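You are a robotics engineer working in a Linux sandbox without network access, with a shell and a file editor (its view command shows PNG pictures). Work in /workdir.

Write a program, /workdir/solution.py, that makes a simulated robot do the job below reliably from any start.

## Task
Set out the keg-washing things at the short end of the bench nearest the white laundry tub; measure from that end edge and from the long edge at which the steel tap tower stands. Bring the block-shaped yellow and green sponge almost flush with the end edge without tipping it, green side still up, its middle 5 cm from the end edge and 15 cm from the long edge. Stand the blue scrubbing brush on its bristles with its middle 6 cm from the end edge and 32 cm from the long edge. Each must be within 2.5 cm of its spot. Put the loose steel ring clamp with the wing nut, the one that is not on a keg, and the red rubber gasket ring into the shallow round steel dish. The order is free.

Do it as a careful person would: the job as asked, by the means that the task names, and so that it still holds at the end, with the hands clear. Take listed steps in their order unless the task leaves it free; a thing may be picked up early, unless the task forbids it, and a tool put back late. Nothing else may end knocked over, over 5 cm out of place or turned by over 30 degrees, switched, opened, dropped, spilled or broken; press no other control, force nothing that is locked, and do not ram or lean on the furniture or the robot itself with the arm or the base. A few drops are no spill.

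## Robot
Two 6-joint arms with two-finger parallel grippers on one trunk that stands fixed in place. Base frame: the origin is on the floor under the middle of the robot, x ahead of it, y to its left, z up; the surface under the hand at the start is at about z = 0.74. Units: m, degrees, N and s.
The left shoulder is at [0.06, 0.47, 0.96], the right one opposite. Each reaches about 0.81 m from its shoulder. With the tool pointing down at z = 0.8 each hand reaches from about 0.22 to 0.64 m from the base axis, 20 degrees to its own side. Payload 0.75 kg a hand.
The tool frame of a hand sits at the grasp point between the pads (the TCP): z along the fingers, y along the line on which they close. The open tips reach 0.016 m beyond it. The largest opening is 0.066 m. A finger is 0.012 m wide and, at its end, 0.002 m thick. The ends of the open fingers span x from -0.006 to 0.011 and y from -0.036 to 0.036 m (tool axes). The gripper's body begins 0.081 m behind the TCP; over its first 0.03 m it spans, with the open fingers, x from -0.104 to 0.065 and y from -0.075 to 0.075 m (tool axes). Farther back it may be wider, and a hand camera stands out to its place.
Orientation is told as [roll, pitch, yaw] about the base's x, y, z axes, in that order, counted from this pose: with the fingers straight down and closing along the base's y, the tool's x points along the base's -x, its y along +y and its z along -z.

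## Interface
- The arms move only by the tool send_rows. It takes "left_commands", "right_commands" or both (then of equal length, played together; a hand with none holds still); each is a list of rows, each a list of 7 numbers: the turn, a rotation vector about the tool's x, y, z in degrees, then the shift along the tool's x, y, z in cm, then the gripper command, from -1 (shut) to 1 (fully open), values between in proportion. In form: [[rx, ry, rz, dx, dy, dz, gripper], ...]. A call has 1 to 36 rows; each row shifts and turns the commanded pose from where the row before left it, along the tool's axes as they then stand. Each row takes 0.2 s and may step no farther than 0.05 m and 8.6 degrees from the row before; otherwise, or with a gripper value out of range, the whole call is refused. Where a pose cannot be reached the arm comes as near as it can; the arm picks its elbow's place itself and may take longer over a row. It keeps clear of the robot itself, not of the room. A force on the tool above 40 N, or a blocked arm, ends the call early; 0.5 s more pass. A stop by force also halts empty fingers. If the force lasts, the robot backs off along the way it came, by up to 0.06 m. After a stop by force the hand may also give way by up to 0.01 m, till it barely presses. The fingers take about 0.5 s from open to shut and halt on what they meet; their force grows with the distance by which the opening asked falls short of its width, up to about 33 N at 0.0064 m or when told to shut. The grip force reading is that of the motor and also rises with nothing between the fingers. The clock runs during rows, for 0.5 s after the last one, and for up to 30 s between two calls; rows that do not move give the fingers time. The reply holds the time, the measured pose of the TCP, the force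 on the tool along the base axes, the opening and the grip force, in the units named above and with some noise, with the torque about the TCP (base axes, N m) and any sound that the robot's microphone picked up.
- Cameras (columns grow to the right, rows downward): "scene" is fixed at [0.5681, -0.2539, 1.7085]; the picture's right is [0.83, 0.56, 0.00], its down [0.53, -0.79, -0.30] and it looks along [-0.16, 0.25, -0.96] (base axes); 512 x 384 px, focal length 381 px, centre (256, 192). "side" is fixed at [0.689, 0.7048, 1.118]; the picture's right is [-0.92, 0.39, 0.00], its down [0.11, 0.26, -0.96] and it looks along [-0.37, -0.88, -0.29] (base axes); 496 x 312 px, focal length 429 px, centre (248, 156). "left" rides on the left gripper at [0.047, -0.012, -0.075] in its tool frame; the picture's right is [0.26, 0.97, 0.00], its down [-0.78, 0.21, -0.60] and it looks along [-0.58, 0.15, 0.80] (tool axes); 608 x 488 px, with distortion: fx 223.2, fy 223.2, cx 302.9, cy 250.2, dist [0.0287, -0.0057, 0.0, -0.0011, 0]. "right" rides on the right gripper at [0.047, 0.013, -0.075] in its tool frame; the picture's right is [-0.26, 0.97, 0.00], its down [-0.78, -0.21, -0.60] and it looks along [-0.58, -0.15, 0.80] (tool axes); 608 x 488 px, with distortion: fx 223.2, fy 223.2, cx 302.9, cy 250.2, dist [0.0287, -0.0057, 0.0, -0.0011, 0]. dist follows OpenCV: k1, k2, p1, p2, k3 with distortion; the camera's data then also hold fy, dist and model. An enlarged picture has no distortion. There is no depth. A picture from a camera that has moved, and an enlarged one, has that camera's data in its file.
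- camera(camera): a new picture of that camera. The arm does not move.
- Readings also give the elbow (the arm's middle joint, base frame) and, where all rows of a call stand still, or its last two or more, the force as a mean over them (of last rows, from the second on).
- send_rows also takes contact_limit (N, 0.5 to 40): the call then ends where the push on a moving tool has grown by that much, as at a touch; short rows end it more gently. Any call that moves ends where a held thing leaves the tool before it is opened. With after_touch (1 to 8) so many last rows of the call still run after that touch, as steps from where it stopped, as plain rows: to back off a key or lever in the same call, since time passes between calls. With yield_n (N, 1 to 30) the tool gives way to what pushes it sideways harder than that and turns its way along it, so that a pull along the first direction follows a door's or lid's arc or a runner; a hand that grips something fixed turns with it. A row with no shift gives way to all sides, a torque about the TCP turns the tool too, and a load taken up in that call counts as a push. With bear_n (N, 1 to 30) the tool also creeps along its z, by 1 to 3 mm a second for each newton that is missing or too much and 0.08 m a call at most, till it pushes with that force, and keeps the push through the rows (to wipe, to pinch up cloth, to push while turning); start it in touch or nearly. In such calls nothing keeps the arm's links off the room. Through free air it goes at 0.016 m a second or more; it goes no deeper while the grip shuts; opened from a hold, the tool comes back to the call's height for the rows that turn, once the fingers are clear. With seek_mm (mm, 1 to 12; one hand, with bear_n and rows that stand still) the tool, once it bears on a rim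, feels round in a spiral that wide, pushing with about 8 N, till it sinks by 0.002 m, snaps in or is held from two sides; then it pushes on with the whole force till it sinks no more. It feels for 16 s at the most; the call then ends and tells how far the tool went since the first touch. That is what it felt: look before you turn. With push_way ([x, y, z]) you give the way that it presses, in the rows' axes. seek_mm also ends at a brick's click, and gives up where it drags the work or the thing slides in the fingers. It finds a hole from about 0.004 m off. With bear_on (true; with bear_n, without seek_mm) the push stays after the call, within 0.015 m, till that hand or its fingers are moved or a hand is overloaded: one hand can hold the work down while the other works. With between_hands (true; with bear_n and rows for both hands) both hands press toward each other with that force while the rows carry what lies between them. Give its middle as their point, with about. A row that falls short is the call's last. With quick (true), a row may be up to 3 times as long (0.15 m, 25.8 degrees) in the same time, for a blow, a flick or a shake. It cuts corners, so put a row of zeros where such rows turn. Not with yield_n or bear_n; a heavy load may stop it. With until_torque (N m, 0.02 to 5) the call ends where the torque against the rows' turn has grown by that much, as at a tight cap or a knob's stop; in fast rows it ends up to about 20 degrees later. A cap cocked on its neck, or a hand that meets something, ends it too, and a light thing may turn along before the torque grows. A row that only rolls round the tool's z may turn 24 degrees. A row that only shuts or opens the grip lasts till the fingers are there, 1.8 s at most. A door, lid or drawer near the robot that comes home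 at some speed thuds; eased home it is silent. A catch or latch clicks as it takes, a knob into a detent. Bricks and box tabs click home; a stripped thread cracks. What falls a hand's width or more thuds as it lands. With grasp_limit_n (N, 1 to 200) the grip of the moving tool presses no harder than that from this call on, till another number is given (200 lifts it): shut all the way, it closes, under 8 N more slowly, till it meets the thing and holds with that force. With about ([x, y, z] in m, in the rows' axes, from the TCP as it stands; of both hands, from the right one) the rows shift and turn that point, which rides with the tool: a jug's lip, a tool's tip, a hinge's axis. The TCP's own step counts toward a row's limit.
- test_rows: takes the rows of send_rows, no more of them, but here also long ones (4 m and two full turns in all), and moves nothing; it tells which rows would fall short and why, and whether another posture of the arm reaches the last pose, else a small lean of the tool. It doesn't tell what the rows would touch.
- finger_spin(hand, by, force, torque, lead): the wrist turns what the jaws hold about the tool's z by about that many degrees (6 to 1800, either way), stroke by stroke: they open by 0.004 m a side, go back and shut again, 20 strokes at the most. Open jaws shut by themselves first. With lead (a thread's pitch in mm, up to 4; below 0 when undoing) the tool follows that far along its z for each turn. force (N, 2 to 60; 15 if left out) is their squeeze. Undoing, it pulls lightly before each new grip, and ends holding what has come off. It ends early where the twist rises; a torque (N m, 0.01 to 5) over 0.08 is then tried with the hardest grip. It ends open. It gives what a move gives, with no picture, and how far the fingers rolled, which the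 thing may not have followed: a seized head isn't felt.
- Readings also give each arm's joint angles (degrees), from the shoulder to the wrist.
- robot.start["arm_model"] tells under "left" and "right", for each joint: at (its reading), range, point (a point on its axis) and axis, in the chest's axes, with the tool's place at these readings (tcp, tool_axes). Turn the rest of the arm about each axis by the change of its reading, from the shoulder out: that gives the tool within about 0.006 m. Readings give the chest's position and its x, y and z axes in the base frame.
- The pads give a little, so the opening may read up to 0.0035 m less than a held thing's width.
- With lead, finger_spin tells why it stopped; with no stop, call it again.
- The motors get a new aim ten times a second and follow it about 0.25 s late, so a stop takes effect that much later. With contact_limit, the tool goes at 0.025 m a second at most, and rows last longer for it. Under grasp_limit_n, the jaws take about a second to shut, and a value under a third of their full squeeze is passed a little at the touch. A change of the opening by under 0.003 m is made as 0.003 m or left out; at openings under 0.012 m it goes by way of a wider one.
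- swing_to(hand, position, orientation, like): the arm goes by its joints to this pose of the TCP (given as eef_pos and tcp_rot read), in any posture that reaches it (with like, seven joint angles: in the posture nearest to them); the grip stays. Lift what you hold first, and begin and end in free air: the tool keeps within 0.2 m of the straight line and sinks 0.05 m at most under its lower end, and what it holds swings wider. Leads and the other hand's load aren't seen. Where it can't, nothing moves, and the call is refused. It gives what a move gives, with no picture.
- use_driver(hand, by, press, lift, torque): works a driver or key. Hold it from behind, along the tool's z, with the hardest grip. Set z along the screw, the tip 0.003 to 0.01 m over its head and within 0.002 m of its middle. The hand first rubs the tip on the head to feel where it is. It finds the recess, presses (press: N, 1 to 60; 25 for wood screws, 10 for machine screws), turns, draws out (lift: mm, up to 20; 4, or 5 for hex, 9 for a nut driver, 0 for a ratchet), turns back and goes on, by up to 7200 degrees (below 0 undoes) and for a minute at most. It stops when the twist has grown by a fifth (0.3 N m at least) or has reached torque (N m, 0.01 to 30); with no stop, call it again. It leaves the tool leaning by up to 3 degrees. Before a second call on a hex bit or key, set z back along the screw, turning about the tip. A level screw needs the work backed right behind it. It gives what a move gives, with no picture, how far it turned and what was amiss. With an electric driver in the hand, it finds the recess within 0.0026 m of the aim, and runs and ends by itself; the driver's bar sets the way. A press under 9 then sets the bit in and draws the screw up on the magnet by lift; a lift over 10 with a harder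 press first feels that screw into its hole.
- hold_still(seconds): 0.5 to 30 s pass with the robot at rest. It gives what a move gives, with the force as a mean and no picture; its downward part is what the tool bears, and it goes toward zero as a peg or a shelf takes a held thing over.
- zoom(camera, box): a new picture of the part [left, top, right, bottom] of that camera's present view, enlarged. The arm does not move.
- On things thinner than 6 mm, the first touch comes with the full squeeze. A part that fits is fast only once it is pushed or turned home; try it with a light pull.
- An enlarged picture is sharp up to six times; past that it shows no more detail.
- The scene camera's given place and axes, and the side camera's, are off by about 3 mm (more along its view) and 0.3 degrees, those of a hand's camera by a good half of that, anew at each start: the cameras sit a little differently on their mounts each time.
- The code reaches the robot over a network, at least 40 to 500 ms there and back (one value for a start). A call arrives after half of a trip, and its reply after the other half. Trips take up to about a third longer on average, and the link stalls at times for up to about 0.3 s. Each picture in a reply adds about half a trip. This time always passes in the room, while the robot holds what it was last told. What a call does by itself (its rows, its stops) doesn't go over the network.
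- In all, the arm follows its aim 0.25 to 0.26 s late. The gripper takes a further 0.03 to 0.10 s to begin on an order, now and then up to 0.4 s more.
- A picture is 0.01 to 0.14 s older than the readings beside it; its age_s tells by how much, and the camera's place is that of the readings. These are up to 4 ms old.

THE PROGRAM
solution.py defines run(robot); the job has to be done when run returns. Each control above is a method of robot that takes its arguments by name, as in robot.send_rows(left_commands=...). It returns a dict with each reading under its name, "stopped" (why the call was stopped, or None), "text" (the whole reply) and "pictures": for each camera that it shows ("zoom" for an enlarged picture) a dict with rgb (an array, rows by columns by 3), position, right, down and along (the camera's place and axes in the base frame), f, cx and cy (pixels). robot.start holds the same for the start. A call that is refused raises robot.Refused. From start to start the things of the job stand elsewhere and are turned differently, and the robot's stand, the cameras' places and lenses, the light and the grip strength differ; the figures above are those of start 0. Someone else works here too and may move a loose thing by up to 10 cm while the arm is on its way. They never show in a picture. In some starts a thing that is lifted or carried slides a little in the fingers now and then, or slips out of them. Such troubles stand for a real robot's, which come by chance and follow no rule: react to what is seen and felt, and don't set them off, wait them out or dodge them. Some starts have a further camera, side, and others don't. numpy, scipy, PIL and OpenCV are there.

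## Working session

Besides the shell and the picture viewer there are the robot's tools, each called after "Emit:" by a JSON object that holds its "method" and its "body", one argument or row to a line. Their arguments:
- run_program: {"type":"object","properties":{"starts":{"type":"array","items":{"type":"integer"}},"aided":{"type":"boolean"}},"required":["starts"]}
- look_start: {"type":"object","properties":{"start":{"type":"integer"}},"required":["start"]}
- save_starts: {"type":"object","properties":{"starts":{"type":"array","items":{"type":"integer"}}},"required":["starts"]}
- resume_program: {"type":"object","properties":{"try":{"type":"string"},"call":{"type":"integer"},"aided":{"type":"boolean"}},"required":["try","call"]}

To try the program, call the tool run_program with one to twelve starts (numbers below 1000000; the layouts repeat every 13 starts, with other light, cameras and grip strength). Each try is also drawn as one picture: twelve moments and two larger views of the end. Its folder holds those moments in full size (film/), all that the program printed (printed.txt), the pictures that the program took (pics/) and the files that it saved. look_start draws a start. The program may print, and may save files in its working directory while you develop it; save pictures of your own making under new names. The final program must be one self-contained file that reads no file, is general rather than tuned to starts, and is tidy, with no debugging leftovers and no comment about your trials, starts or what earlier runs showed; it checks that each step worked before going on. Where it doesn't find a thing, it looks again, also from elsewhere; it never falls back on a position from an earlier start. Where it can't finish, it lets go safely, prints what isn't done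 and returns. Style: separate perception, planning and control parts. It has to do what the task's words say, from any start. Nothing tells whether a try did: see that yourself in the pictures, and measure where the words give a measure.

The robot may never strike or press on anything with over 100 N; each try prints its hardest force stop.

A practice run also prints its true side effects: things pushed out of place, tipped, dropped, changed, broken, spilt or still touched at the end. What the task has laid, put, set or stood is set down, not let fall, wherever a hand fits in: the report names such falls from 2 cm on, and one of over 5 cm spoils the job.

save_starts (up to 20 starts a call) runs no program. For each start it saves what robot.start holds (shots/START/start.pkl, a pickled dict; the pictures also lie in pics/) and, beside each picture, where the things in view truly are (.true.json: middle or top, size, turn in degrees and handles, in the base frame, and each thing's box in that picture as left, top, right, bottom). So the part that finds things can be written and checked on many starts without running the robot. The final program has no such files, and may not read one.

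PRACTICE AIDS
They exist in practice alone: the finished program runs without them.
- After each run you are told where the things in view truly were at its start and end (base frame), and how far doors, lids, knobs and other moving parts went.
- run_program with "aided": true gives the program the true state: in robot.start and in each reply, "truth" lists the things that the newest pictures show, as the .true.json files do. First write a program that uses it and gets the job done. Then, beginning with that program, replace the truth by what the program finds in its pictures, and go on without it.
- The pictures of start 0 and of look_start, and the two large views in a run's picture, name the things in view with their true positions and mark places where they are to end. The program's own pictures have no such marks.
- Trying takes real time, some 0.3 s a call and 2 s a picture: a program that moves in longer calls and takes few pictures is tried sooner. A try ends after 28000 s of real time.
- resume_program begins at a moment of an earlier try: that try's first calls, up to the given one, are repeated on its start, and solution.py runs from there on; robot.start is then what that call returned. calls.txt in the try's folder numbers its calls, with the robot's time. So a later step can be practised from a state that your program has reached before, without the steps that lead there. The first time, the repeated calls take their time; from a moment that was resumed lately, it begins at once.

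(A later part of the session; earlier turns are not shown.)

```bash
cd /workdir; cat src/2_planning.py
```

```text
# --------------------------------------------------------------------------------------------------
# Planning. A pose is [x, y, z, yaw, lean, roll]: the fingers close across the yaw direction, their
# tips lean forward along it, and roll turns the hand about it.
# --------------------------------------------------------------------------------------------------

PARK = {"left": np.array([0.24, 0.47, 1.05, 0, 0, 0]), "right": np.array([0.15, -0.17, 1.05, 0, 0, 0])}
THING_HEIGHT = {"sponge": 0.032, "brush": 0.084, "clamp": 0.019, "gasket": 0.005, "dish": 0.04}
SPONGE_HALF = np.array([0.048, 0.0325])
HANDLE_Z = 0.073
DISH_FLOOR = 0.004
FINGER_TAPER = 22.0


@dataclass
class Block:
    """An upright, rounded box that the robot keeps clear of."""
    xy: np.ndarray
    top: float
    half: tuple = (0.0, 0.0)
    rounding: float = 0.0
    yaw: float = 0.0
    margin: float = 0.003

    def level_distance(self, xy):
        excess = np.abs((xy - self.xy) @ turn2(self.yaw)) - self.half
        return np.linalg.norm(np.maximum(excess, 0), axis=-1) + np.minimum(excess.max(axis=-1), 0) - self.rounding

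    def distance(self, points):
        level, over = self.level_distance(points[..., :2]), points[..., 2] - BENCH_Z - self.top
        outside = np.hypot(np.maximum(level, 0), np.maximum(over, 0))
        return outside + np.minimum(np.maximum(level, over), 0) - self.margin


@dataclass
class DishWall:
    xy: np.ndarray

    def distance(self, points):
        radius, z = np.linalg.norm(points[..., :2] - self.xy, axis=-1), points[..., 2] - BENCH_Z
        z_wall = np.clip(z, 0, 0.038)
        return np.hypot(radius - 0.065 - 0.24 * z_wall, z - z_wall) + 0.004


def blocks_of(name, thing):
    def at(u, v=0.0):
        return thing.xy + turn2(thing.yaw) @ (u, v)

    margin = 0.003 + thing.doubt
    if name == "keg":
        return [Block(thing.xy, KEG_HEIGHT, rounding=KEG_RADIUS, margin=margin + 0.009),
                Block(thing.xy, KEG_HEIGHT + 0.16, rounding=0.06, margin=margin + 0.009)]
    parts = {"sponge": [(at(0), 0.032, SPONGE_HALF - 0.008, 0.008)],
             "brush": [(at(0.01), 0.04, (0.055, 0.008), 0.02), (at(-0.06), 0.04, (0, 0), 0.021),
                       (at(0.007), 0.084, (0.055, 0), 0.013)],
             "clamp": [(at(0), 0.017, (0, 0), 0.0385), (at(0.046, 0.016), 0.019, (0.006, 0.028), 0.005),
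                       (at(-0.046), 0.017, (0, 0), 0.009)],
             "gasket": [(at(0), 0.005, (0, 0), 0.0315)],
             "dish": [(at(0), 0.04, (0, 0), 0.076)]}[name]
    return [Block(*part, yaw=thing.yaw, margin=margin) for part in parts]


def obstacles(things, without=()):
    platform = Block(np.array([-0.03, 0.0]), 0.093, half=(0.21, 0.61), margin=0.004)
    return [platform] + [b for name, t in things.items() if name not in without for b in blocks_of(name, t)]


def balls_of(name, thing):
    """Balls (x, y, z, radius) that stand for a thing while it is carried."""
    def ring(radius):
        return [(*(radius * heading(a)), 0.006, 0.006) for a in range(0, 360, 30)]

    local = {"gasket": ring(0.026),
             "clamp": ring(0.033) + [(-0.047, 0, 0.008, 0.008), (0.05, -0.012, 0.008, 0.008),
                                     (0.05, 0.015, 0.008, 0.008), (0.046, 0.04, 0.009, 0.009)],
             "brush": [(u, v, 0.012, 0.012) for u in np.linspace(-0.045, 0.07, 6) for v in (-0.017, 0.017)]
             + [(-0.07, 0, 0.012, 0.012)]}[name]
    return np.array([(*above(thing.xy + turn2(thing.yaw) @ (u, v), z), r) for u, v, z, r in local])


def tool_axes(poses):
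    poses = np.asarray(poses, float)
    angles = np.stack([poses[..., 3], poses[..., 5], -poses[..., 4]], -1)
    turns = Rotation.from_euler("ZXY", angles.reshape(-1, 3), degrees=True).as_matrix()
    return turns.reshape(poses.shape[:-1] + (3, 3)) @ TOOL_DOWN


def facing(side, yaw):
    """The same yaw, counted so that the wrist need not pass its end stop."""
    middle = -45.0 if side == "left" else 45.0
    return middle + wrap(yaw - middle)


def pose_at_tips(xy, z, yaw, lean, roll=0.0):
    """The pose that has the lowest point of the shut fingertips at xy and this height."""
    axes = tool_axes([0, 0, 0, yaw, lean, roll])
    return np.array([*(above(xy, z + 0.003 * abs(axes[2, 0])) - TIP_BEYOND_TCP * axes[:, 2]), yaw, lean, roll])


def shifted(pose, offset):
    return np.concatenate([pose[:3] + offset, pose[3:]])


def raised(pose, by):
    return shifted(pose, by * UP)


def backed_off(pose, by):
    return shifted(pose, -by * tool_axes(pose)[:, 2])


def hand_balls(opening):
    balls = [(0.052, 0, -0.08, 0.02), (-0.055, 0, -0.12, 0.024), (-0.088, 0, -0.118, 0.032),
             (0, 0, -0.125, 0.04), (0, 0, -0.165, 0.04)]
    balls += [(x, y, -0.086, 0.022) for x in (-0.01, 0.01) for y in (-0.056, -0.028, 0, 0.028, 0.056)]
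    finger = [(0, 0.002, 0.011, 0.005), (0, 0.004, -0.002, 0.009), (-0.008, 0.008, -0.02, 0.01),
              (0.008, 0.008, -0.02, 0.01), (-0.018, 0.012, -0.046, 0.014), (0.018, 0.012, -0.046, 0.014)]
    balls += [(x, side * (opening / 2 + y), z, r) for side in (-1, 1) for x, y, z, r in finger]
    return np.array(balls)


def in_hand(balls, pose):
    return np.column_stack([(balls[:, :3] - pose[:3]) @ tool_axes(pose), balls[:, 3]])


def densify(poses, step=0.02, turn=6.0):
    dense = [poses[0]]
    for a, b in zip(poses, poses[1:]):
        count = np.ceil(max(np.linalg.norm((b - a)[:3]) / step, np.linalg.norm((b - a)[3:]) / turn, 1))
        dense.extend(np.linspace(a, b, int(count) + 1)[1:])
    return np.array(dense)


def soft_limit(value, easy, hard):
    """0 up to the easy value, rising to 4 at the hard one, and endless beyond it."""
    share = np.maximum((value - easy) / (hard - easy), 0)
    return np.where(share > 1, np.inf, 4 * share ** 2)


class Arm:
    """The reach and the bulk of one arm, from the robot's own model."""

    def __init__(self, side, start):
        model = start["arm_model"][side]
        points = np.array(start["chest position"]) + np.array(model["point"])
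        self.side = side
        self.shoulder, elbow, wrist = points[1], points[3], points[5]
        self.upper, self.fore = np.linalg.norm(elbow - self.shoulder), np.linalg.norm(wrist - elbow)
        self.hand = np.linalg.norm(np.subtract(model["tcp"], model["point"][5]))
        rise = np.degrees(np.arcsin((elbow - self.shoulder)[2] / self.upper))
        if (elbow - self.shoulder)[:2] @ (wrist - self.shoulder)[:2] < 0:
            rise = 180 - rise
        self.lowest_rise = rise + model["at"][1] - model["range"][1][1]

    def posture(self, position, axes):
        """For poses of the TCP: wrist, elbow, the level way outward, and the first three joints' angles.

        These are the shoulder's turn, the upper arm's rise and the angle inside the elbow.
        """
        def angle_in_triangle(a, b, opposite):
            return np.arccos(np.clip((a ** 2 + b ** 2 - opposite ** 2) / (2 * a * b), -1, 1))

        wrist = position - self.hand * axes[..., 2]
        span = wrist - self.shoulder
        length, level = np.linalg.norm(span, axis=-1), np.linalg.norm(span[..., :2], axis=-1)
        outward = span * (1, 1, 0) / level[..., None]
        rise = np.arctan2(span[..., 2], level) + angle_in_triangle(self.upper, length, self.fore)
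        elbow = self.shoulder + self.upper * (np.cos(rise)[..., None] * outward + np.sin(rise)[..., None] * UP)
        angles = [np.arctan2(span[..., 1], span[..., 0]), rise, angle_in_triangle(self.upper, self.fore, length)]
        return wrist, elbow, outward, np.degrees(np.stack(angles, -1))

    def angles(self, position, axes):
        return self.posture(position, axes)[3]

    def turned(self, position, axes, by):
        """Where the TCP gets to when the first three joints turn by these angles."""
        _, elbow, outward, _ = self.posture(position, axes)
        across = np.cross(outward, UP)
        for pivot, axis, angle in ((elbow, across, by[2]), (self.shoulder, across, by[1]), (self.shoulder, UP, by[0])):
            turn = from_rotvec(angle * axis)
            position, axes = pivot + turn @ (position - pivot), turn @ axes
        return position, axes

    def strain(self, poses, opening, around, held=None):
        """How awkward each pose is for the joints and how near to obstacles; endless if it can't be."""
        poses = np.atleast_2d(poses)
        axes = tool_axes(poses)
        wrist, elbow, outward, angles = self.posture(poses[:, :3], axes)
        length = np.linalg.norm(wrist - self.shoulder, axis=1)
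        forearm = (wrist - elbow) / np.linalg.norm(wrist - elbow, axis=1, keepdims=True)
        hinge = np.cross(forearm, axes[..., 2])
        hinge /= np.linalg.norm(hinge, axis=1, keepdims=True) + 1e-9

        def angle(a, b):
            return np.degrees(np.arccos(np.clip((a * b).sum(axis=1), -1, 1)))

        full = self.upper + self.fore
        bend = angle(forearm, axes[..., 2])
        cost = (soft_limit(length, full - 0.045, full - 0.015) + soft_limit(bend, 110, 123)
                + soft_limit(bend, 30, 12) + soft_limit(angle(hinge, np.cross(UP, outward)), 50, 120)
                + soft_limit(angle(hinge, axes[..., 1]), 135, 165)
                + soft_limit(angles[:, 1] - self.lowest_rise, 6, 1.5))

        balls = hand_balls(opening) if held is None else np.vstack([hand_balls(opening), held])
        share = np.linspace(0, 1, 8)[None, :, None]
        links = [wrist[:, None] + share * (elbow - wrist)[:, None],
                 elbow[:, None] + share[:, :5] * (self.shoulder - elbow)[:, None]]
        centres = np.concatenate([poses[:, None, :3] + balls[:, :3] @ axes.transpose(0, 2, 1)] + links, axis=1)
        radii = np.concatenate([balls[:, 3], np.full(13, 0.04)])
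        for thing in around:
            gap = (thing.distance(centres) - radii).min(axis=1)
            cost += soft_limit(gap, 0.03 if getattr(thing, "top", 0) > 0.2 else 0.012, 0.0)
        return cost

    def way_strain(self, poses, opening, around, held=None):
        return float(self.strain(densify(poses), opening, around, held).max())

    def free_way(self, start, end, opening, around):
        """Waypoints after start, up to end, for an empty hand well above the bench."""
        sign = 1 if self.side == "left" else -1
        middle = (start + end) / 2
        over = np.concatenate([end[:2], [max(start[2], end[2])], end[3:]])
        lifted = np.concatenate([start[:2], [max(start[2], end[2])], start[3:]])
        vias = [[], [raised(middle, 0.05)], [over], [lifted]]
        for x, y, z in ((0.3, 0.12 * sign, 1.0), (0.28, 0.02 * sign, 1.0), (0.4, 0.1 * sign, 1.05)):
            vias += [[np.concatenate([(x, y, z), pose[3:]])] for pose in (middle, start, end)]
        costs = [self.way_strain([start, *via, end], opening, around) + 0.05 * k for k, via in enumerate(vias)]
        best = int(np.argmin(costs))
        return vias[best] + [end] if np.isfinite(costs[best]) else None


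@dataclass
class Move:
    """One handling of one thing: come in, take hold or touch, go along the route, and leave."""
    name: str
    arm: Arm
    opening: float
    way_in: list           # from the parking pose to the first look
    hover: np.ndarray      # the last look, just clear of the thing
    begin: np.ndarray
    route: list            # from just after begin to just before end
    end: np.ndarray
    leave: list            # from just after end till clear of the thing
    way_out: list          # from there back to the parking pose
    to_dish: list = None   # for a ring: to a look at the dish, where way_in then starts
    cost: float = 0.0


def look_pose(hover):
    return raised(backed_off(hover, 0.04), 0.03)


def complete_move(name, arm, opening, hover, begin, route, end, leave, around):
    """Add the ways in and out, if there are any."""
    way_in = arm.free_way(PARK[arm.side], look_pose(hover), opening, around)
    way_out = arm.free_way(look_pose(leave[-1]), PARK[arm.side], opening, around)
    if way_in and way_out:
        return Move(name, arm, opening, way_in, hover, begin, route, end, leave, [look_pose(leave[-1])] + way_out)
    return None


def stand_strain(arm, poses, rise, opening, around, held=None):
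    """The strain at working poses, at the hover above each, and at the look from there."""
    poses = np.array(poses)
    hovers = poses + np.array([0, 0, rise, 0, 0, 0])
    looks = np.array([look_pose(h) for h in hovers])
    return np.max([arm.strain(p, opening, around, held) for p in (poses, hovers, looks)], axis=0)


def carry_route(arm, begin, end, end_rise, opening, around, held):
    """The lowest clear way for a carried thing, from above begin to above end."""
    last = raised(end, end_rise)
    across = turn2(90) @ (end - begin)[:2] / (np.linalg.norm((end - begin)[:2]) + 1e-6)
    options = []
    for rise in (0.018, 0.035, 0.055, 0.1):
        first = raised(begin, rise)
        top = np.concatenate([last[:2], [max(first[2], last[2])], last[3:]])
        for share, aside in product((0.5, 0.25, 0.75, 0.0), (0.0, 0.04, -0.04, 0.08, -0.08)):
            via = shifted(first + share * (top - first), (*(aside * across), 0))
            for z in {first[2], top[2]}:
                route = [first, np.concatenate([via[:2], [z], via[3:]]), top, last]
                options.append((20 * rise + 8 * abs(aside) + 8 * (z - first[2]) + abs(share - 0.5), route))
    best = (np.inf, None)
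    for cost, route in sorted(options, key=lambda o: o[0]):
        if cost < best[0]:
            best = min(best, (cost + arm.way_strain(route, opening, around, held), route), key=lambda o: o[0])
    return best[1]


RING = {"gasket": dict(wall=0.026, opening=0.036, held_at=0.003, tilt=25),
        "clamp": dict(wall=0.033, opening=0.04, held_at=0.012, tilt=15)}
CLAMP_MIDDLE = np.array([0.007, 0.012])   # the centre of the smallest circle around it


def plan_ring(name, things, arms, avoid=()):
    """Take a ring by its wall, one finger in the hole, and lay it in the dish."""
    ring, dish, spec = things[name], things["dish"], RING[name]
    opening = spec["opening"]
    at_ring = obstacles(things, (name,)) + (blocks_of(name, ring)[1:] if name == "clamp" else [])
    at_dish = obstacles(things, RING.keys() | {"dish"}) + [DishWall(dish.xy)]
    on_way = obstacles(things, (name,))
    angles = (70, 85, 100, 115, -70, -85, -100, -115) if name == "clamp" else range(0, 360, 15)
    leans, yaws = (0, 10, 20, 28, 36, 44, 52), range(-180, 180, 15)

    def on_wall(arm, xy, z, yaw, lean):
        ahead = spec["held_at"] * np.tan(np.radians(lean))
        return pose_at_tips(xy + ahead * heading(yaw), z, facing(arm.side, yaw), lean)

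    options = []
    for arm in arms:
        grips = list(product(angles, (-1, 1), leans))
        picks = [on_wall(arm, ring.xy + spec["wall"] * heading(ring.yaw + angle), 0.0, ring.yaw + angle + 90 * side, lean)
                 for angle, side, lean in grips]
        pick_costs = stand_strain(arm, picks, 0.035, opening, at_ring)
        places = {}
        for (angle, side, lean), pick, pick_cost in zip(grips, picks, pick_costs):
            if not np.isfinite(pick_cost):
                continue
            key = (angle if name == "clamp" else 0, side)
            if key not in places:
                grip = spec["wall"] * heading(angle) - CLAMP_MIDDLE if name == "clamp" else 0.008 * heading(angle)
                poses = [on_wall(arm, dish.xy + turn2(yaw - angle - 90 * side) @ grip, DISH_FLOOR, yaw, tilt)
                         for yaw, tilt in product(yaws, leans)]
                places[key] = np.array(poses), stand_strain(arm, poses, 0.055, 0.022, at_dish)
            poses, costs = places[key]
            tilt = np.abs(poses[:, 4] - lean)
            costs = (pick_cost + costs + soft_limit(tilt, -0.01, spec["tilt"] + 2) + lean / 50
                     + np.abs(poses[:, 3] - pick[3]) / 150 + np.abs(pick[3] - facing(arm.side, 0)) / 400)
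            costs += sum(2.0 for side_used, yaw in avoid if side_used == arm.side and abs(wrap(yaw - pick[3])) < 12)
            options += [(costs[k], arm, pick, poses[k]) for k in np.argsort(costs)[:2] if np.isfinite(costs[k])]
    for cost, arm, pick, place in sorted(options, key=lambda o: o[0])[:25]:
        route = carry_route(arm, pick, place, 0.052, 0.012, on_way, in_hand(balls_of(name, ring), pick))
        move = route and complete_move(name, arm, opening, raised(pick, 0.035), pick, route, place,
                                       [raised(place, 0.055)], obstacles(things))
        from_dish = move and arm.free_way(move.way_out[0], move.way_in[-1], opening, obstacles(things))
        if from_dish:
            return replace(move, to_dish=move.way_out[-2::-1], way_in=from_dish, cost=cost)
    return None


def plan_brush(things, arms, target):
    """Take the brush by the middle of its handle and stand it on the target."""
    brush, opening = things["brush"], 0.06
    around = obstacles(things, ("brush",))
    swing = wrap(target.yaw - brush.yaw, 180.0)
    options = []
    for arm in arms:
        grips = list(product((0.006, -0.008, 0.02), (0, 180), range(-15, 51, 5), range(-30, 31, 5)))
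        picks = np.array([[*above(brush.xy + u * heading(brush.yaw), HANDLE_Z), facing(arm.side, brush.yaw + flip),
                           lean, roll] for u, flip, lean, roll in grips])
        places = np.array([[*above(target.xy + u * heading(brush.yaw + swing), HANDLE_Z), pick[3] + swing,
                            *pick[4:]] for (u, *_), pick in zip(grips, picks)])
        costs = (stand_strain(arm, picks, 0.04, opening, around) + stand_strain(arm, places, 0.04, opening, around)
                 + (picks[:, 4] / 35) ** 2 + (picks[:, 5] / 14) ** 2
                 + np.array([60 * abs(g[0] - 0.006) for g in grips]))
        options += [(costs[k], arm, picks[k], places[k]) for k in np.argsort(costs)[:12] if np.isfinite(costs[k])]
    for cost, arm, pick, place in sorted(options, key=lambda o: o[0]):
        held = in_hand(balls_of("brush", brush), pick)
        if not np.isfinite(arm.strain(place, opening, around, held)[0]):
            continue
        route = carry_route(arm, pick, place, 0.018, 0.026, around, held)
        move = route and complete_move("brush", arm, opening, raised(pick, 0.04), pick, route, place,
                                       [raised(place, 0.045)], obstacles(things))
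        if move:
            return replace(move, cost=cost)
    return None


PUSH_HEIGHT = 0.009
PUSH_GAP = 0.018
LONG_SIDE = dict(depth=SPONGE_HALF[1], opening=0.052, slant=24.0)
SHORT_SIDE = dict(depth=SPONGE_HALF[0], opening=0.028, slant=10.0)
PUSHES = {0: SHORT_SIDE, 90: LONG_SIDE, 180: SHORT_SIDE, 270: LONG_SIDE}   # by their way in the sponge's axes


def pusher_pose(sponge, way, stance, gap=0.0):
    """Both fingertips low behind the sponge, with their sloping front edges this gap from its side."""
    arm, flip, lean, roll = stance
    slope = max(np.tan(np.radians(FINGER_TAPER - lean)), 0)
    behind = PUSHES[way]["depth"] + 0.006 + slope * (THING_HEIGHT["sponge"] - PUSH_HEIGHT) + gap
    height = PUSH_HEIGHT + PUSHES[way]["opening"] / 4 * abs(np.sin(np.radians(roll)))
    return pose_at_tips(sponge.xy - behind * heading(sponge.yaw + way), height,
                        facing(arm.side, sponge.yaw + way + flip), -lean if flip else lean, roll)


def can_slide(source, target, corner, around):
    """Whether the sponge stays well on the bench and gets no nearer to anything than it may."""
    rim = np.array(list(product(np.linspace(-1, 1, 5), np.linspace(-1, 1, 4)))) * (SPONGE_HALF - 0.002)
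    track = np.linspace(source.xy, target.xy, 16)[:, None] + rim @ turn2(source.yaw).T
    gaps = np.min([b.level_distance(track).min(axis=1) - b.margin for b in around], axis=0)
    inside = np.minimum(corner.measure(source.xy), 0.045) - 0.001
    return gaps.min() >= min(gaps[0] - 0.001, 0.008) and (corner.measure(target.xy) >= inside).all()


def plan_push(source, target, way, things, arms, limit):
    """One straight push of the sponge."""
    around, opening = obstacles(things, ("sponge",)), PUSHES[way]["opening"]
    stances = list(product(arms, (180, 0), range(-25, 56, 10), (0, 10, -10)))
    costs = np.array([((lean - 18) / 25) ** 2 + (roll / 12) ** 2 + 0.5 * (flip == 0) for _, flip, lean, roll in stances])
    middle = Thing((source.xy + target.xy) / 2, (source.yaw + target.yaw) / 2)
    strains = np.zeros(len(stances))
    for sponge, gap in ((source, PUSH_GAP), (target, 0.0), (middle, 0.0)):
        for arm in arms:
            left = [k for k, s in enumerate(stances) if s[0] is arm and costs[k] + strains[k] < limit]
            if left:
                poses = [pusher_pose(sponge, way, stances[k], gap) for k in left]
                strains[left] = np.maximum(strains[left], stand_strain(arm, poses, 0.04, opening, around))
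    costs += strains
    for k in [k for k in np.argsort(costs)[:4] if costs[k] < limit]:
        begin, touch, end, back = (pusher_pose(sponge, way, stances[k], gap) for sponge, gap in
                                   ((source, PUSH_GAP), (source, 0.0), (target, 0.0), (target, PUSH_GAP)))
        arm = stances[k][0]
        if np.isfinite(arm.way_strain([begin, touch, end, back, raised(back, 0.04)], opening, around)):
            move = complete_move("sponge", arm, opening, raised(begin, 0.04), begin, [touch], end,
                                 [back, raised(back, 0.04)], around)
            if move:
                return replace(move, cost=costs[k])
    return None


def plan_sponge(things, arms, corner, limit):
    """Search for a few straight pushes that bring the sponge to its spot, and give the first."""
    goal = corner.place(*SPOTS["sponge"])
    around = obstacles(things, ("sponge",))

    def slant_to(sponge, xy, way):
        return abs(wrap(bearing(xy - sponge.xy) - sponge.yaw - way)) / PUSHES[way]["slant"]

    def effort(sponge, xy, way):
        return 1 + 4 * np.linalg.norm(xy - sponge.xy) + 0.3 * slant_to(sponge, xy, way) ** 2

    def effort_left(sponge):
        distance = np.linalg.norm(goal - sponge.xy)
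        direct = [effort(sponge, goal, way) for way in PUSHES if slant_to(sponge, goal, way) <= 1]
        return 0.0 if distance < 0.006 else direct[0] if direct else 2.2 + 5 * distance

    def pushes_from(sponge):
        for way, spec in PUSHES.items():
            ends = [sponge.xy + length * heading(sponge.yaw + way + share * spec["slant"])
                    for length in np.arange(0.015, 0.25, 0.015) for share in (-1, -0.5, 0, 0.5, 1)]
            for xy in ends + [goal] * bool(slant_to(sponge, goal, way) <= 1):
                most = 150 * np.linalg.norm(xy - sponge.xy)
                yield way, Thing(xy, sponge.yaw + np.clip(wrap(corner.yaw - sponge.yaw, 90.0), -most, most))

    queue, reached, order, budget = [], set(), count(), 250

    def branch(sponge, spent, first):
        for way, target in pushes_from(sponge):
            total = spent + effort(sponge, target.xy, way)
            heappush(queue, (total + effort_left(target), next(order), total, sponge, way, target, first))

    branch(things["sponge"], 0.0, None)
    while queue and budget:
        _, _, spent, source, way, target, first = heappop(queue)
        cell = tuple(np.round((target.xy - goal) / 0.012))
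        if cell in reached or not can_slide(source, target, corner, around):
            continue
        budget -= 1
        move = plan_push(source, target, way, things, arms, limit)
        if move and effort_left(target) == 0:
            return first or move
        if move:
            reached.add(cell)
            branch(target, spent, first or move)
    return None
```

```bash
cd /workdir; cat src/3_control.py src/4_job.py
```

```text
# --------------------------------------------------------------------------------------------------
# Control
# --------------------------------------------------------------------------------------------------

GRIP_WIDTHS = {"gasket": (0.002, 0.016), "clamp": (0.005, 0.02), "brush": (0.014, 0.034)}

USUAL_LAGS = np.array([[-0.2, -0.65, -0.65], [0.2, 1.8, 0.55]])   # of the first three joints: going down, going up


class Setback(Exception):
    """A step did not go as planned."""


class Hand:
    """One arm under feedback.

    Poses are true ones. The readings miss them by a turn and an offset, which the hand's camera
    measures. Each soft joint lags behind its aim, so the aim leads it the way that it has to go.
    """

    def __init__(self, robot, side):
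        self.robot, self.side, self.arm = robot, side, Arm(side, robot.start)
        self.turn, self.offset = np.eye(3), np.zeros(3)
        self.opening, self.held_width, self.lags = FULL_OPENING, None, USUAL_LAGS
        self._read(robot.start)
        self._adopt_reading()

    def _read(self, reply):
        self.read_at = np.array(reply[f"{self.side}_eef_pos"], float)
        angles = reply[f"{self.side}_tcp_rot"]
        self.read_axes = Rotation.from_euler("xyz", angles, degrees=True).as_matrix() @ TOOL_DOWN
        self.width = float(reply[f"{self.side}_width"])
        self.support = float(reply[f"{self.side}_ft_force"][2])

    def _adopt_reading(self):
        self.aim, self.aim_axes = self.read_at.copy(), self.read_axes.copy()
        yaw, roll, pitch = Rotation.from_matrix(self.axes @ TOOL_DOWN).as_euler("ZXY", degrees=True)
        self.pose = np.array([*self.position, facing(self.side, yaw), -pitch, roll])

    @property
    def position(self):
        return self.read_at + self.offset

    @property
    def axes(self):
        return self.turn @ self.read_axes

    def _as_read(self, pose):
        return pose[:3] - self.offset, self.turn.T @ tool_axes(pose)

    def _joint_way(self, pose):
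        return self.arm.angles(*self._as_read(pose)) - self.arm.angles(self.read_at, self.read_axes)

    def _leads(self, joint_way):
        share = np.clip(0.5 + joint_way / 0.3, 0, 1)
        return (1 - share) * self.lags[0] + share * self.lags[1]

    def _row(self, turn=(0, 0, 0), shift=(0, 0, 0)):
        return [float(v) for v in (*turn, *(100 * np.array(shift)), 2 * self.opening / FULL_OPENING - 1)]

    def _rows_to(self, position, axes, leads, stride):
        aim, axes = self.arm.turned(position, axes, leads)
        turn, shift = to_rotvec(self.aim_axes.T @ axes), aim - self.aim
        parts = int(np.ceil(max(np.linalg.norm(shift) / stride, np.linalg.norm(turn) / 6, 1)))
        rows = []
        for _ in range(parts):
            rows.append(self._row(turn / parts, self.aim_axes.T @ shift / parts))
            self.aim_axes = self.aim_axes @ from_rotvec(turn / parts)
        self.aim = aim
        return rows

    def _take_up(self, leads):
        """Rows that bring the aim to this lead and leave the hand where it is."""
        return self._rows_to(self.read_at, self.read_axes, leads, 0.02)

    def _rows_along(self, pose, leads, stride=0.012):
        self.pose = np.array(pose)
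        return self._rows_to(*self._as_read(pose), leads, stride)

    def _send(self, rows, rest=1):
        rows = rows + [self._row()] * rest
        for first in range(0, len(rows), 36):
            try:
                reply = self.robot.send_rows(**{f"{self.side}_commands": rows[first:first + 36]})
            except self.robot.Refused as refusal:
                self._adopt_reading()
                raise Setback(f"a move of the {self.side} arm was refused: {refusal}") from refusal
            self._read(reply)
            if reply["stopped"]:
                self._adopt_reading()
            if self.held_width and self.width < 0.4 * self.held_width:
                self.held_width = None
                raise Setback(f"the {self.side} hand lost what it held")
            if reply["stopped"]:
                raise Setback(reply["stopped"].splitlines()[0])

    def travel(self, poses):
        """Go through free air in one sweep."""
        rows = []
        for pose in densify([self.pose, *poses], 0.09, 18.0)[1:]:
            rows += self._rows_along(pose, self._leads(self._joint_way(pose) - self._joint_way(self.pose)) / 2, 0.03)
        self._send(rows)

    def step(self, pose):
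        """A short, slow move, from which the joints' lags are learnt anew."""
        way = self._joint_way(pose)
        leads = self._leads(way)
        self._send(self._take_up(leads) + self._rows_along(pose, leads))
        lags = self.arm.angles(self.aim, self.aim_axes) - self.arm.angles(self.read_at, self.read_axes)
        learnt = np.where([way < -0.15, way > 0.15], lags, self.lags)
        self.lags = USUAL_LAGS * np.clip(learnt / USUAL_LAGS, 0.3, 2.0)

    def follow(self, poses):
        """Keep closely to a way, piece by piece."""
        for goal in poses:
            for pose in densify([self.pose, goal], 0.035, 25.0)[1:]:
                self.step(pose)
            if np.linalg.norm(self.position - goal[:3]) > 0.004:
                self.step(goal)

    def sink(self, pose, beyond=0.0):
        """Feel the way straight down to a pose, or so far beyond it.

        Tell how high above the pose something bore the hand, or None if nothing did.
        """
        self.follow([raised(pose, self.pose[2] - pose[2])])
        leads = self._leads(self._joint_way(pose))
        self._send(self._take_up(leads) + self._rows_along(raised(self.pose, -0.005), leads), rest=2)
        free_support, stalls = self.support, 0
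        while self.position[2] > pose[2] - beyond + 0.0015:
            height = self.position[2]
            stride = np.clip(0.4 * (height - pose[2]), 0.003, 0.008)
            self._send(self._rows_along(raised(self.pose, -stride), leads), rest=2)
            stalls = stalls + 1 if height - self.position[2] < 0.4 * stride else 0
            if self.support - max(free_support, 4.0) > (3 if stalls else 9) or stalls > 3:
                self._send(self._rows_along(raised(pose, self.position[2] - pose[2] - 0.001), leads))
                return self.position[2] - pose[2]
            if not stalls:
                free_support = self.support
        self.pose = np.array(pose)
        return None

    def grip(self, name):
        self.opening = 0.0
        self._send([], rest=4)
        low, high = GRIP_WIDTHS[name]
        trace("grip", name, self.width)
        if not low <= self.width <= high:
            raise Setback("the fingers did not get a proper hold")
        self.held_width = self.width

    def release(self, opening):
        self.opening, self.held_width = opening, None
        self._send([], rest=4)

    def park(self, way):
        self.turn, self.offset = np.eye(3), np.zeros(3)
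        self.travel(way)

    def view(self):
        view = View(self.robot.camera(camera=self.side)["pictures"][self.side])
        view.shift(self.read_at, self.turn, self.offset)
        view.hide_fingers(self.position, self.axes, self.width)
        return view

    def sight(self, kind, thing, radius):
        """Look at a thing whose place is known and learn from it where the hand truly is.

        Tell whether the thing was there.
        """
        view = self.view()
        score, shown = spot_near(view, kind, thing, radius)
        turn, offset = settle_camera(view, self.position, [(kind, thing, shown)])
        match = agreement(view, kind, thing.xy, thing.yaw)
        trace("sight", kind.colour, view, score, shown - thing.xy, to_rotvec(turn), offset, match, thing)
        if match < LEAST_MATCH:
            return False
        self.turn, self.offset = turn @ self.turn, self.offset + offset
        return True


class Handling:
    """Carries out one planned move, and brings the hand back safely whatever happens."""

    def __init__(self, hand, move, things, kinds):
        self.hand, self.move, self.things, self.kinds = hand, move, things, kinds
        self.passed = []

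    def perform(self):
        try:
            self.hand.opening = self.move.opening
            {"sponge": self.push, "brush": self.stand}.get(self.move.name, self.lay_in_dish)()
            self.hand.follow(self.move.leave)
            self.hand.park(self.move.way_out)
        except Setback as setback:
            print(f"{self.move.name}: {setback}")
            self.put_back()
            self.withdraw()

    def sight(self, name, radius):
        if not self.hand.sight(self.kinds[name], self.things[name], radius + self.things[name].doubt):
            raise Setback(f"the {name} is not where it was")

    def touch_down(self, pose, highest):
        height = self.hand.sink(pose, beyond=0.025)
        trace("touch", height and round(1000 * height))
        if height is None or height > highest:
            raise Setback("the hand did not touch down at the height that it should")

    def reach_down(self, pose):
        height = self.hand.sink(pose)
        if height is not None and height > 0.008:
            raise Setback("the fingers met something on the way down")

    def approach(self):
        self.hand.travel(self.move.way_in)
        self.sight(self.move.name, 0.04)
        self.hand.follow([self.move.hover])
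        self.sight(self.move.name, 0.014)

    def carry(self, route):
        for pose in route:
            self.hand.follow([pose])
            self.passed.append(pose)

    def check_dish_below(self):
        name, hand = self.move.name, self.hand
        view = hand.view()
        for ball in in_hand(balls_of(name, self.things[name]), self.move.begin):
            view.hide_ball(hand.position + hand.axes @ ball[:3], ball[3] + 0.005)
        score, shown = spot_near(view, self.kinds["dish"], self.things["dish"], 0.1)
        trace("below", round(score, 2), (1000 * (shown - self.things["dish"].xy)).round())
        if score < 0.06 or np.linalg.norm(shown - self.things["dish"].xy) > 0.02:
            raise Setback("the dish is not where it was")

    def lay_in_dish(self):
        hand, move = self.hand, self.move
        hand.travel(move.to_dish)
        self.sight("dish", 0.04)
        at_dish = hand.turn, hand.offset
        self.approach()
        self.touch_down(move.begin, 0.012)
        hand.grip(move.name)
        self.carry(move.route[:-1])
        hand.turn, hand.offset = at_dish
        self.carry(move.route[-1:])
        self.check_dish_below()
        self.touch_down(move.end, 0.02)
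        hand.release(0.022)

    def stand(self):
        self.approach()
        self.reach_down(self.move.begin)
        self.hand.grip("brush")
        self.carry(self.move.route)
        self.touch_down(self.move.end, 0.02)
        self.hand.release(self.move.opening)

    def push(self):
        self.approach()
        self.reach_down(self.move.begin)
        self.hand.follow([*self.move.route, self.move.end])

    def put_back(self):
        """Take what is still held back along its way and set it down where it was."""
        with suppress(Setback):
            if self.hand.held_width and self.passed:
                self.hand.follow(self.passed[::-1])
        with suppress(Setback):
            if self.hand.held_width:
                self.hand.sink(raised(self.hand.pose, self.move.begin[2] - self.hand.pose[2]), beyond=0.025)
        with suppress(Setback):
            if self.hand.opening == 0 and self.hand.width > 0.002:
                self.hand.release(self.move.opening)

    def withdraw(self):
        hand, home = self.hand, PARK[self.hand.side]
        for _ in range(4):
            with suppress(Setback):
                clear = raised(hand.pose, max(BENCH_Z + 0.12 - hand.pose[2], 0.0))
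                hand.follow([clear])
                way = hand.arm.free_way(clear, home, hand.opening, obstacles(self.things))
                hand.park(way or [raised(clear, 0.1), home])
                return
        raise Setback(f"the {hand.side} arm cannot get back to its parking place")
# --------------------------------------------------------------------------------------------------
# The job
# --------------------------------------------------------------------------------------------------

ORDER = ("gasket", "clamp", "brush", "sponge")
NEAR_ENOUGH = 0.013


class Job:
    def __init__(self, robot):
        self.robot = robot
        self.kinds = known_kinds()
        self.hands = {side: Hand(robot, side) for side in PARK}
        self.arms = [hand.arm for hand in self.hands.values()]
        self.corner = None
        self.things = {}
        self.in_dish = set()
        self.tries = {name: [] for name in ORDER}

    def survey(self):
        view = View(self.robot.camera(camera="scene")["pictures"]["scene"])
        if self.corner is None:
            self.corner = find_corner(view)
            self.things["keg"] = find_keg(view, self.corner)
        grid = Grid((0.2, -0.55), (0.85, 0.5), 0.002)
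        allowed = (self.corner.measure(grid.xy) > 0).all(axis=-1)
        allowed &= np.linalg.norm(grid.xy - self.things["keg"].xy, axis=-1) > 0.14
        for name in ("dish", *ORDER):
            where = allowed
            if name == "clamp" and "dish" in self.things:
                where = allowed & (np.linalg.norm(grid.xy - self.things["dish"].xy, axis=-1) > 0.095)
            thing = find_thing(view, self.kinds[name], grid, where)
            self.things.pop(name, None)
            if thing.match >= LEAST_MATCH:
                self.things[name] = thing
        inside = look_into(view, self.things["dish"])
        change = share_changed(self.without_clamp, inside) if hasattr(self, "without_clamp") else 0
        if "clamp" in self.things:
            self.without_clamp = inside
        elif change > 0.15:
            self.in_dish.add("clamp")
        if "gasket" in self.things and np.linalg.norm(self.things["gasket"].xy - self.things["dish"].xy) < 0.055:
            self.in_dish.add("gasket")
        trace("survey", " ".join(f"{n[0]}={(1000*t.xy).round().astype(int)}/{t.yaw:.0f}/{t.match:.2f}" for n, t in self.things.items() if n != "keg"), f"chg={change:.2f}")

    def is_done(self, name):
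        thing = self.things.get(name)
        if name in SPOTS:
            return thing is not None and np.linalg.norm(thing.xy - self.corner.place(*SPOTS[name])) < NEAR_ENOUGH
        return name in self.in_dish

    def plan(self, name):
        if name not in self.things:
            return None
        if name == "sponge":
            return (plan_sponge(self.things, self.arms, self.corner, 6.0)
                    or plan_sponge(self.things, self.arms, self.corner, np.inf))
        if name == "brush":
            return plan_brush(self.things, self.arms, Thing(self.corner.place(*SPOTS[name]), self.corner.yaw))
        return plan_ring(name, self.things, self.arms, self.tries[name])

    def work(self):
        for side, hand in self.hands.items():
            hand.park([PARK[side]])
        self.survey()
        while True:
            open_steps = [n for n in ORDER if not self.is_done(n) and len(self.tries[n]) < 5]
            move = next(filter(None, map(self.plan, open_steps)), None)
            if move is None:
                break
            trace("MOVE", move.name, move.arm.side, (1000*move.begin[:2]).round(), move.begin[3:].round(), (1000*move.end[:2]).round(), move.end[3:].round(), round(move.cost, 1))
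            self.tries[move.name].append((move.arm.side, move.begin[3]))
            Handling(self.hands[move.arm.side], move, self.things, self.kinds).perform()
            self.survey()
        print("not done:", [n for n in ORDER if not self.is_done(n)])


def run(robot):
    Job(robot).work()
```

```bash
cd /workdir; cat dev/lag.py; cat dev/devtail.py; cat dev/showlog.py; ls runs; ls runs/010_start10; cat runs/010_start10/printed.txt | head -60; cat runs/010_start10/trace.txt
```

```text
import sys,pickle,numpy as np
from scipy.spatial.transform import Rotation as Rot
np.set_printoptions(precision=2,suppress=True,linewidth=200)
DOWN=np.diag([-1.,1.,-1.])
def fk(model,q):
    R=np.eye(3);t=np.zeros(3);P=[];A=[]
    for p,a,d in zip(model['point'],model['axis'],np.array(q)-model['at']):
        p=R@p+t;a=R@a;P.append(p);A.append(a)
        r=Rot.from_rotvec(a*d,degrees=True).as_matrix();R=r@R;t=r@(t-p)+p
    tcp=R@model['tcp']+t
    J=np.vstack([np.cross(A,tcp-np.array(P)).T,np.array(A).T])
    return tcp,J
def data(run):
    L=pickle.load(open(run+'/log.pkl','rb'));S=L[0][1];out={'left':[],'right':[]};prev={}
    for e in L[1:]:
        if e[0]!='send_rows':continue
        _,n,side,kw,r,st=e;q=np.array(r[side+'_joint angles']);tcp,J=fk(S['arm_model'][side],q)
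        p=np.array(r[side+'_eef_pos']);R=Rot.from_euler('xyz',r[side+'_tcp_rot'],degrees=True).as_matrix()@DOWN
        d=np.concatenate([st['aim']-p,Rot.from_matrix(st['aim_axes']@R.T).as_rotvec()])
        dq=np.degrees(np.linalg.lstsq(J,d,rcond=None)[0])
        if side in prev: out[side].append((n,q,q-prev[side],dq,r[side+'_ft_force'],J[:3],tcp+S['chest position']-p,st['opening']))
        prev[side]=q
    return out
if __name__=='__main__':
    for run in sys.argv[1:]:
        D=data(run)
        for side in D:
            if not D[side]: continue
            mv=np.array([x[2] for x in D[side]]);dq=np.array([x[3] for x in D[side]]);s=''
            for j in (0,1,3,4,5,6):
                s+=f' j{j}:'
                for sg in (1,-1):
                    m=sg*mv[:,j]>0.6
                    if m.sum(): s+=f" {np.median(dq[m,j]):.2f}({np.percentile(dq[m,j],90)-np.percentile(dq[m,j],10):.2f})"
            print(run[-8:],side[0],s,'fkerr',np.abs([x[6] for x in D[side]]).max().round(4))


# ---- development only ----
import pickle as _pickle, time as _time
_LOG = []
_HANDS = {}
_VERBOSE = False
np.set_printoptions(precision=3, suppress=True, linewidth=200)


def trace(tag, *args):
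    if tag == "sight":
        name, view, score, d, turn, offset, match, thing = args
        name = dict(green='sponge', blue='brush', steel='clamp', red='gasket', filled='dish')[name]
        print(f"  sight {name} score={score:.2f} d={(1000*d).round()} turn={turn.round(1)} off={(1000*offset).round(1)} match={match:.2f}")
        _LOG.append(("sight", name, view.origin, view.axes, thing.xy, thing.yaw))
    else:
        print(" ", tag, *args)


class _Spy:
    def __init__(self, robot):
        self._robot = robot
        self.start = robot.start
        self.Refused = robot.Refused
        self.count = 0
        _LOG.append(("start", robot.start))

    def __getattr__(self, name):
        method = getattr(self._robot, name)

        def call(**kw):
            reply = method(**kw)
            self.count += 1
            side = "left" if "left_commands" in kw else "right" if "right_commands" in kw else kw.get("hand") or kw.get("camera")
            h = _HANDS.get(side)
            state = h and dict(aim=h.aim.copy(), aim_axes=h.aim_axes.copy(), pose=h.pose.copy(), turn=h.turn.copy(), offset=h.offset.copy(), opening=h.opening)
            _LOG.append((name, self.count, side, kw, reply, state))
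            return reply
        return call


_hand_init = Hand.__init__


def _spy_init(self, robot, side):
    _hand_init(self, robot, side)
    _HANDS[side] = self


Hand.__init__ = _spy_init
_run = run


def run(robot):
    try:
        _run(_Spy(robot))
    finally:
        _pickle.dump(_LOG, open("log.pkl", "wb"))


import builtins as _b
_OUT = []


def print(*a):
    _OUT.append(" ".join(map(str, a)))


_run2 = run


def run(robot):
    try:
        _run2(robot)
    finally:
        open("trace.txt", "w").write("\n".join(_OUT) + "\n")
        _b.print(" | ".join(l[:70] for l in _OUT if not l.startswith(" ")))
import sys,pickle,numpy as np
from scipy.spatial.transform import Rotation as Rot
np.set_printoptions(precision=3,suppress=True,linewidth=200)
L=pickle.load(open(sys.argv[1]+'/log.pkl','rb'))
a,b=(int(sys.argv[2]),int(sys.argv[3])) if len(sys.argv)>3 else (0,10**6)
for e in L:
    if e[0] in('start','sight'): continue
    name,n,side,kw,r,st=e
    if not a<=n<=b: continue
    if name in('camera','zoom'): print(n,name,side); continue
    if st is None: print(n,name,kw); continue
    p=np.array(r[side+'_eef_pos'])
    rows=len(kw.get(side+'_commands',[]))
    print(f"{n} {side[0]} t{r['clock']:.0f} r{rows} want={st['pose'][:3]}{st['pose'][3:].round().astype(int)} err={(1000*(p+st['offset']-st['pose'][:3])).round().astype(int)} lead={(1000*(st['aim']-p)).round().astype(int)} F={np.round(r[side+'_ft_force']).astype(int)} w={1000*r[side+'_width']:.1f} g={r[side+'_grip_force']:.0f}",(r['stopped'] or '')[:150].split('\n')[0])
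002_start0
003_start9
004_start12
005_start11
005_start9
007_start0
008_start0
009_start10
009_start12
009_start7
009_start8
010_start10
010_start12
calls.txt
film
film.png
log.pkl
pics
printed.txt
solution.py
trace.txt
clamp: stopped in row 3 (right hand): the force on the tool passed its | brush: the brush is not where it was | not done: []
  survey d=[597 -60]/0/1.00 g=[346  38]/0/1.00 c=[ 332 -208]/-174/0.90 b=[577 165]/0/1.00 s=[300 192]/1/1.00 chg=0.00
  MOVE gasket right [332.  61.] [15. 36.  0.] [588. -54.] [15. 36.  0.] 2.5
  sight dish score=0.74 d=[-4.  0.] turn=[-0.8 -0.3  0.1] off=[ 5.5  1.6 -1.9] match=0.96
  sight gasket score=0.85 d=[-2.  0.] turn=[ 1.1 -0.3 -0.2] off=[-1.6 -2.3  4.9] match=0.99
  sight gasket score=0.85 d=[4. 0.] turn=[ 0.5 -0.5 -0.2] off=[-3.1  0.2 -0.8] match=0.96
  touch 4
  grip gasket 0.0091
  below 0.31 [2. 0.]
  touch 0
  survey d=[596 -57]/0/0.92 g=[586 -74]/0/1.00 c=[ 332 -208]/-174/0.89 b=[577 165]/0/1.00 s=[300 192]/1/1.00 chg=0.00
  MOVE clamp right [ 333. -175.] [-4. 28.  0.] [566. -22.] [45. 28.  0.] 10.7
  sight dish score=0.60 d=[6. 6.] turn=[-1.8  0.9  0.4] off=[ 4.6  1.3 -5.7] match=0.93
  sight clamp score=0.70 d=[-8.  0.] turn=[-0.4 -1.7 -1.9] off=[5.1 0.3 1. ] match=0.87
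  sight clamp score=0.58 d=[2. 2.] turn=[ 0.7 -1.1  0.1] off=[-2.9 -0.6  1.7] match=0.82
  touch -1
  grip clamp 0.0095
clamp: stopped in row 3 (right hand): the force on the tool passed its limit at 40 N (the readings are from after the stop); the commanded pose is now the measured one
  survey d=[571 -51]/0/0.94 b=[577 165]/0/1.00 s=[299 192]/1/1.00 chg=0.48
  MOVE brush left [583. 165.] [ 0. 20.  0.] [594. 272.] [ 0. 20.  0.] 0.3
  sight brush score=0.83 d=[4. 8.] turn=[-1.7  0.9  1. ] off=[ 0.6 -4.3  1.9] match=1.00
  sight brush score=0.02 d=[ -6. -12.] turn=[0.2 0.  2.6] off=[ 0.2 -1.6 -5.2] match=-0.01
brush: the brush is not where it was
  survey d=[571 -51]/0/0.94 b=[491 129]/1/1.00 s=[299 192]/0/1.00 chg=0.48
  MOVE brush left [497. 129.] [ 1. 10.  0.] [594. 272.] [ 0. 10.  0.] 0.1
  sight brush score=0.91 d=[ 4. 10.] turn=[-2.   1.   0.9] off=[-1.7 -4.7  3.2] match=1.00
  sight brush score=0.85 d=[ 2. -2.] turn=[0.3 0.7 0.4] off=[ 2.7  0.8 -1.6] match=0.99
  grip brush 0.0224
  touch -1
  survey d=[571 -51]/0/0.94 b=[587 273]/-0/1.00 s=[300 192]/0/1.00 chg=0.49
  MOVE sponge left [217. 191.] [-180.    5.    0.] [340. 192.] [-180.    5.    0.] 2.1
  sight sponge score=0.38 d=[8. 4.] turn=[-0.7  1.   1.9] off=[-8.  -4.4  2.8] match=1.00
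  sight sponge score=0.39 d=[-2. -4.] turn=[ 0.5 -0.3  0.9] off=[ 0.9  1.8 -0. ] match=1.00
  survey d=[571 -51]/0/0.94 b=[587 273]/0/1.00 s=[406 191]/-1/0.99 chg=0.48
  MOVE sponge left [405. 128.] [-91. -15.   0.] [418. 236.] [-90. -15.   0.] 0.0
  sight sponge score=0.88 d=[12.  6.] turn=[-1.3  1.7  1.1] off=[-8.  -4.9  1.7] match=1.00
  sight sponge score=0.77 d=[ 2. -2.] turn=[-0.6  0.4  0.2] off=[-0.7  3.1 -0.3] match=1.00
  survey d=[571 -51]/0/0.94 b=[587 273]/0/1.00 s=[418 280]/1/0.99 chg=0.49
not done: []
```

```bash
cd /workdir; cat shots/10/pics/000_scene.true.json 2>/dev/null | head -150 || ls shots/10
```

```text
{"time_s": 0.0, "things": [{"name": "sponge", "centre": [0.304, 0.195, 0.756], "corners": [[0.259, 0.225, 0.769], [0.259, 0.165, 0.769], [0.349, 0.165, 0.743], [0.349, 0.225, 0.743]], "top_z": 0.772, "box": [307, 188, 340, 230]}, {"name": "bench", "top": [0.55, -0.415, 0.74], "size": [1.46, 0.52], "yaw": 90.0}, {"name": "scrubbing brush", "centre": [0.58, 0.167, 0.782], "size": [0.163, 0.063, 0.084], "yaw": -180.0, "tilt": 0, "foot_top_z": [0.74, 0.824], "handles": [[0.59, 0.167, 0.815]], "box": [268, 277, 303, 345]}, {"name": "spare clamp", "centre": [0.327, -0.188, 0.749], "size": [0.108, 0.045, 0.017], "yaw": -174.0, "tilt": 1, "foot_top_z": [0.74, 0.759], "box": [167, 160, 189, 199]}, {"name": "steel parts dish", "centre": [0.599, -0.059, 0.76], "size": [0.152, 0.152, 0.04], "yaw": 127.0, "tilt": 0, "foot_top_z": [0.74, 0.78], "box": [162, 260, 226, 324]}, {"name": "red spare gasket", "centre": [0.348, 0.041, 0.742], "size": [0.063, 0.06, 0.005], "yaw": -8.0, "tilt": 0, "foot_top_z": [0.74, 0.745], "box": [249, 199, 273, 222]}, {"name": "spare clamp swing bolt", "centre": [0.286, -0.214, 0.75], "handles": [[0.29, -0.245, 0.75]], "moves": "turns",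 "axis": [-0.01, -0.01, -1.0], "pivot": [0.285, -0.198, 0.75], "now": 0.1, "shut_open": [0.0, 95.0]}, {"name": "spare clamp jaw", "centre": [0.334, -0.226, 0.749], "handles": [[0.289, -0.221, 0.75]], "moves": "turns", "axis": [0.01, 0.01, 1.0], "pivot": [0.376, -0.2, 0.749], "now": -0.1, "shut_open": [0.0, 115.0], "box": [159, 158, 175, 198]}, {"name": "spare clamp wing nut", "centre": [0.29, -0.245, 0.75], "handles": [[0.29, -0.251, 0.75]], "moves": "turns", "axis": [0.11, -0.99, 0.01], "pivot": [0.288, -0.226, 0.75], "now": 45.9, "shut_open": [0.0, 2520.0], "box": [159, 158, 171, 165]}, {"name": "small keg clamp jaw", "centre": [0.433, -0.349, 1.057], "handles": [[0.475, -0.364, 1.057]], "moves": "turns", "axis": [0.0, 0.0, 1.0], "pivot": [0.385, -0.364, 1.057], "now": -0.2, "shut_open": [0.0, 115.0], "box": [49, 132, 80, 180]}, {"name": "small keg clamp wing nut", "centre": [0.481, -0.341, 1.057], "handles": [[0.481, -0.335, 1.057]], "moves": "turns", "axis": [0.14, 0.99, 0.0], "pivot": [0.478, -0.36, 1.057], "now": 4.7, "shut_open": [0.0, 2520.0], "box": [55, 172, 73, 184]}, {"name": "small keg cap", "centre": [0.43, -0.371, 0.983], "size": [0.066, 0.064, 0.403], "yaw": 90.0, "tilt": 0, "foot_top_z": [0.782, 1.185], "handles": [[0.444, -0.383, 1.13]], "box": [19, 130, 73, 165]}, {"name": "small keg gas post", "centre": [0.417, -0.362, 1.081], "moves": "turns", "axis": [0.0, 0.0, 1.0], "pivot": [0.417, -0.362, 1.066], "now": 0.0, "shut_open": [0.0, 180.0], "box": [56, 136, 70, 149]}, {"name": "small keg", "centre": [0.43, -0.37, 0.898], "size": [0.235, 0.235, 0.316], "yaw": 90.0, "tilt": 0, "foot_top_z": [0.74, 1.056], "handles": [[0.325, -0.363, 1.03], [0.535, -0.377, 1.03]], "box": [10, 108, 146, 241]}, {"name": "small keg clamp", "centre": [0.43, -0.386, 1.057], "size":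 [0.108, 0.045, 0.017], "yaw": -8.0, "tilt": 0, "foot_top_z": [1.049, 1.066], "box": [39, 129, 74, 175]}, {"name": "small keg beer post", "centre": [0.455, -0.398, 1.194], "moves": "turns", "axis": [0.17, -0.23, 0.96], "pivot": [0.453, -0.395, 1.18], "now": 0.0, "shut_open": [0.0, 180.0], "box": [4, 124, 24, 138]}]}
```

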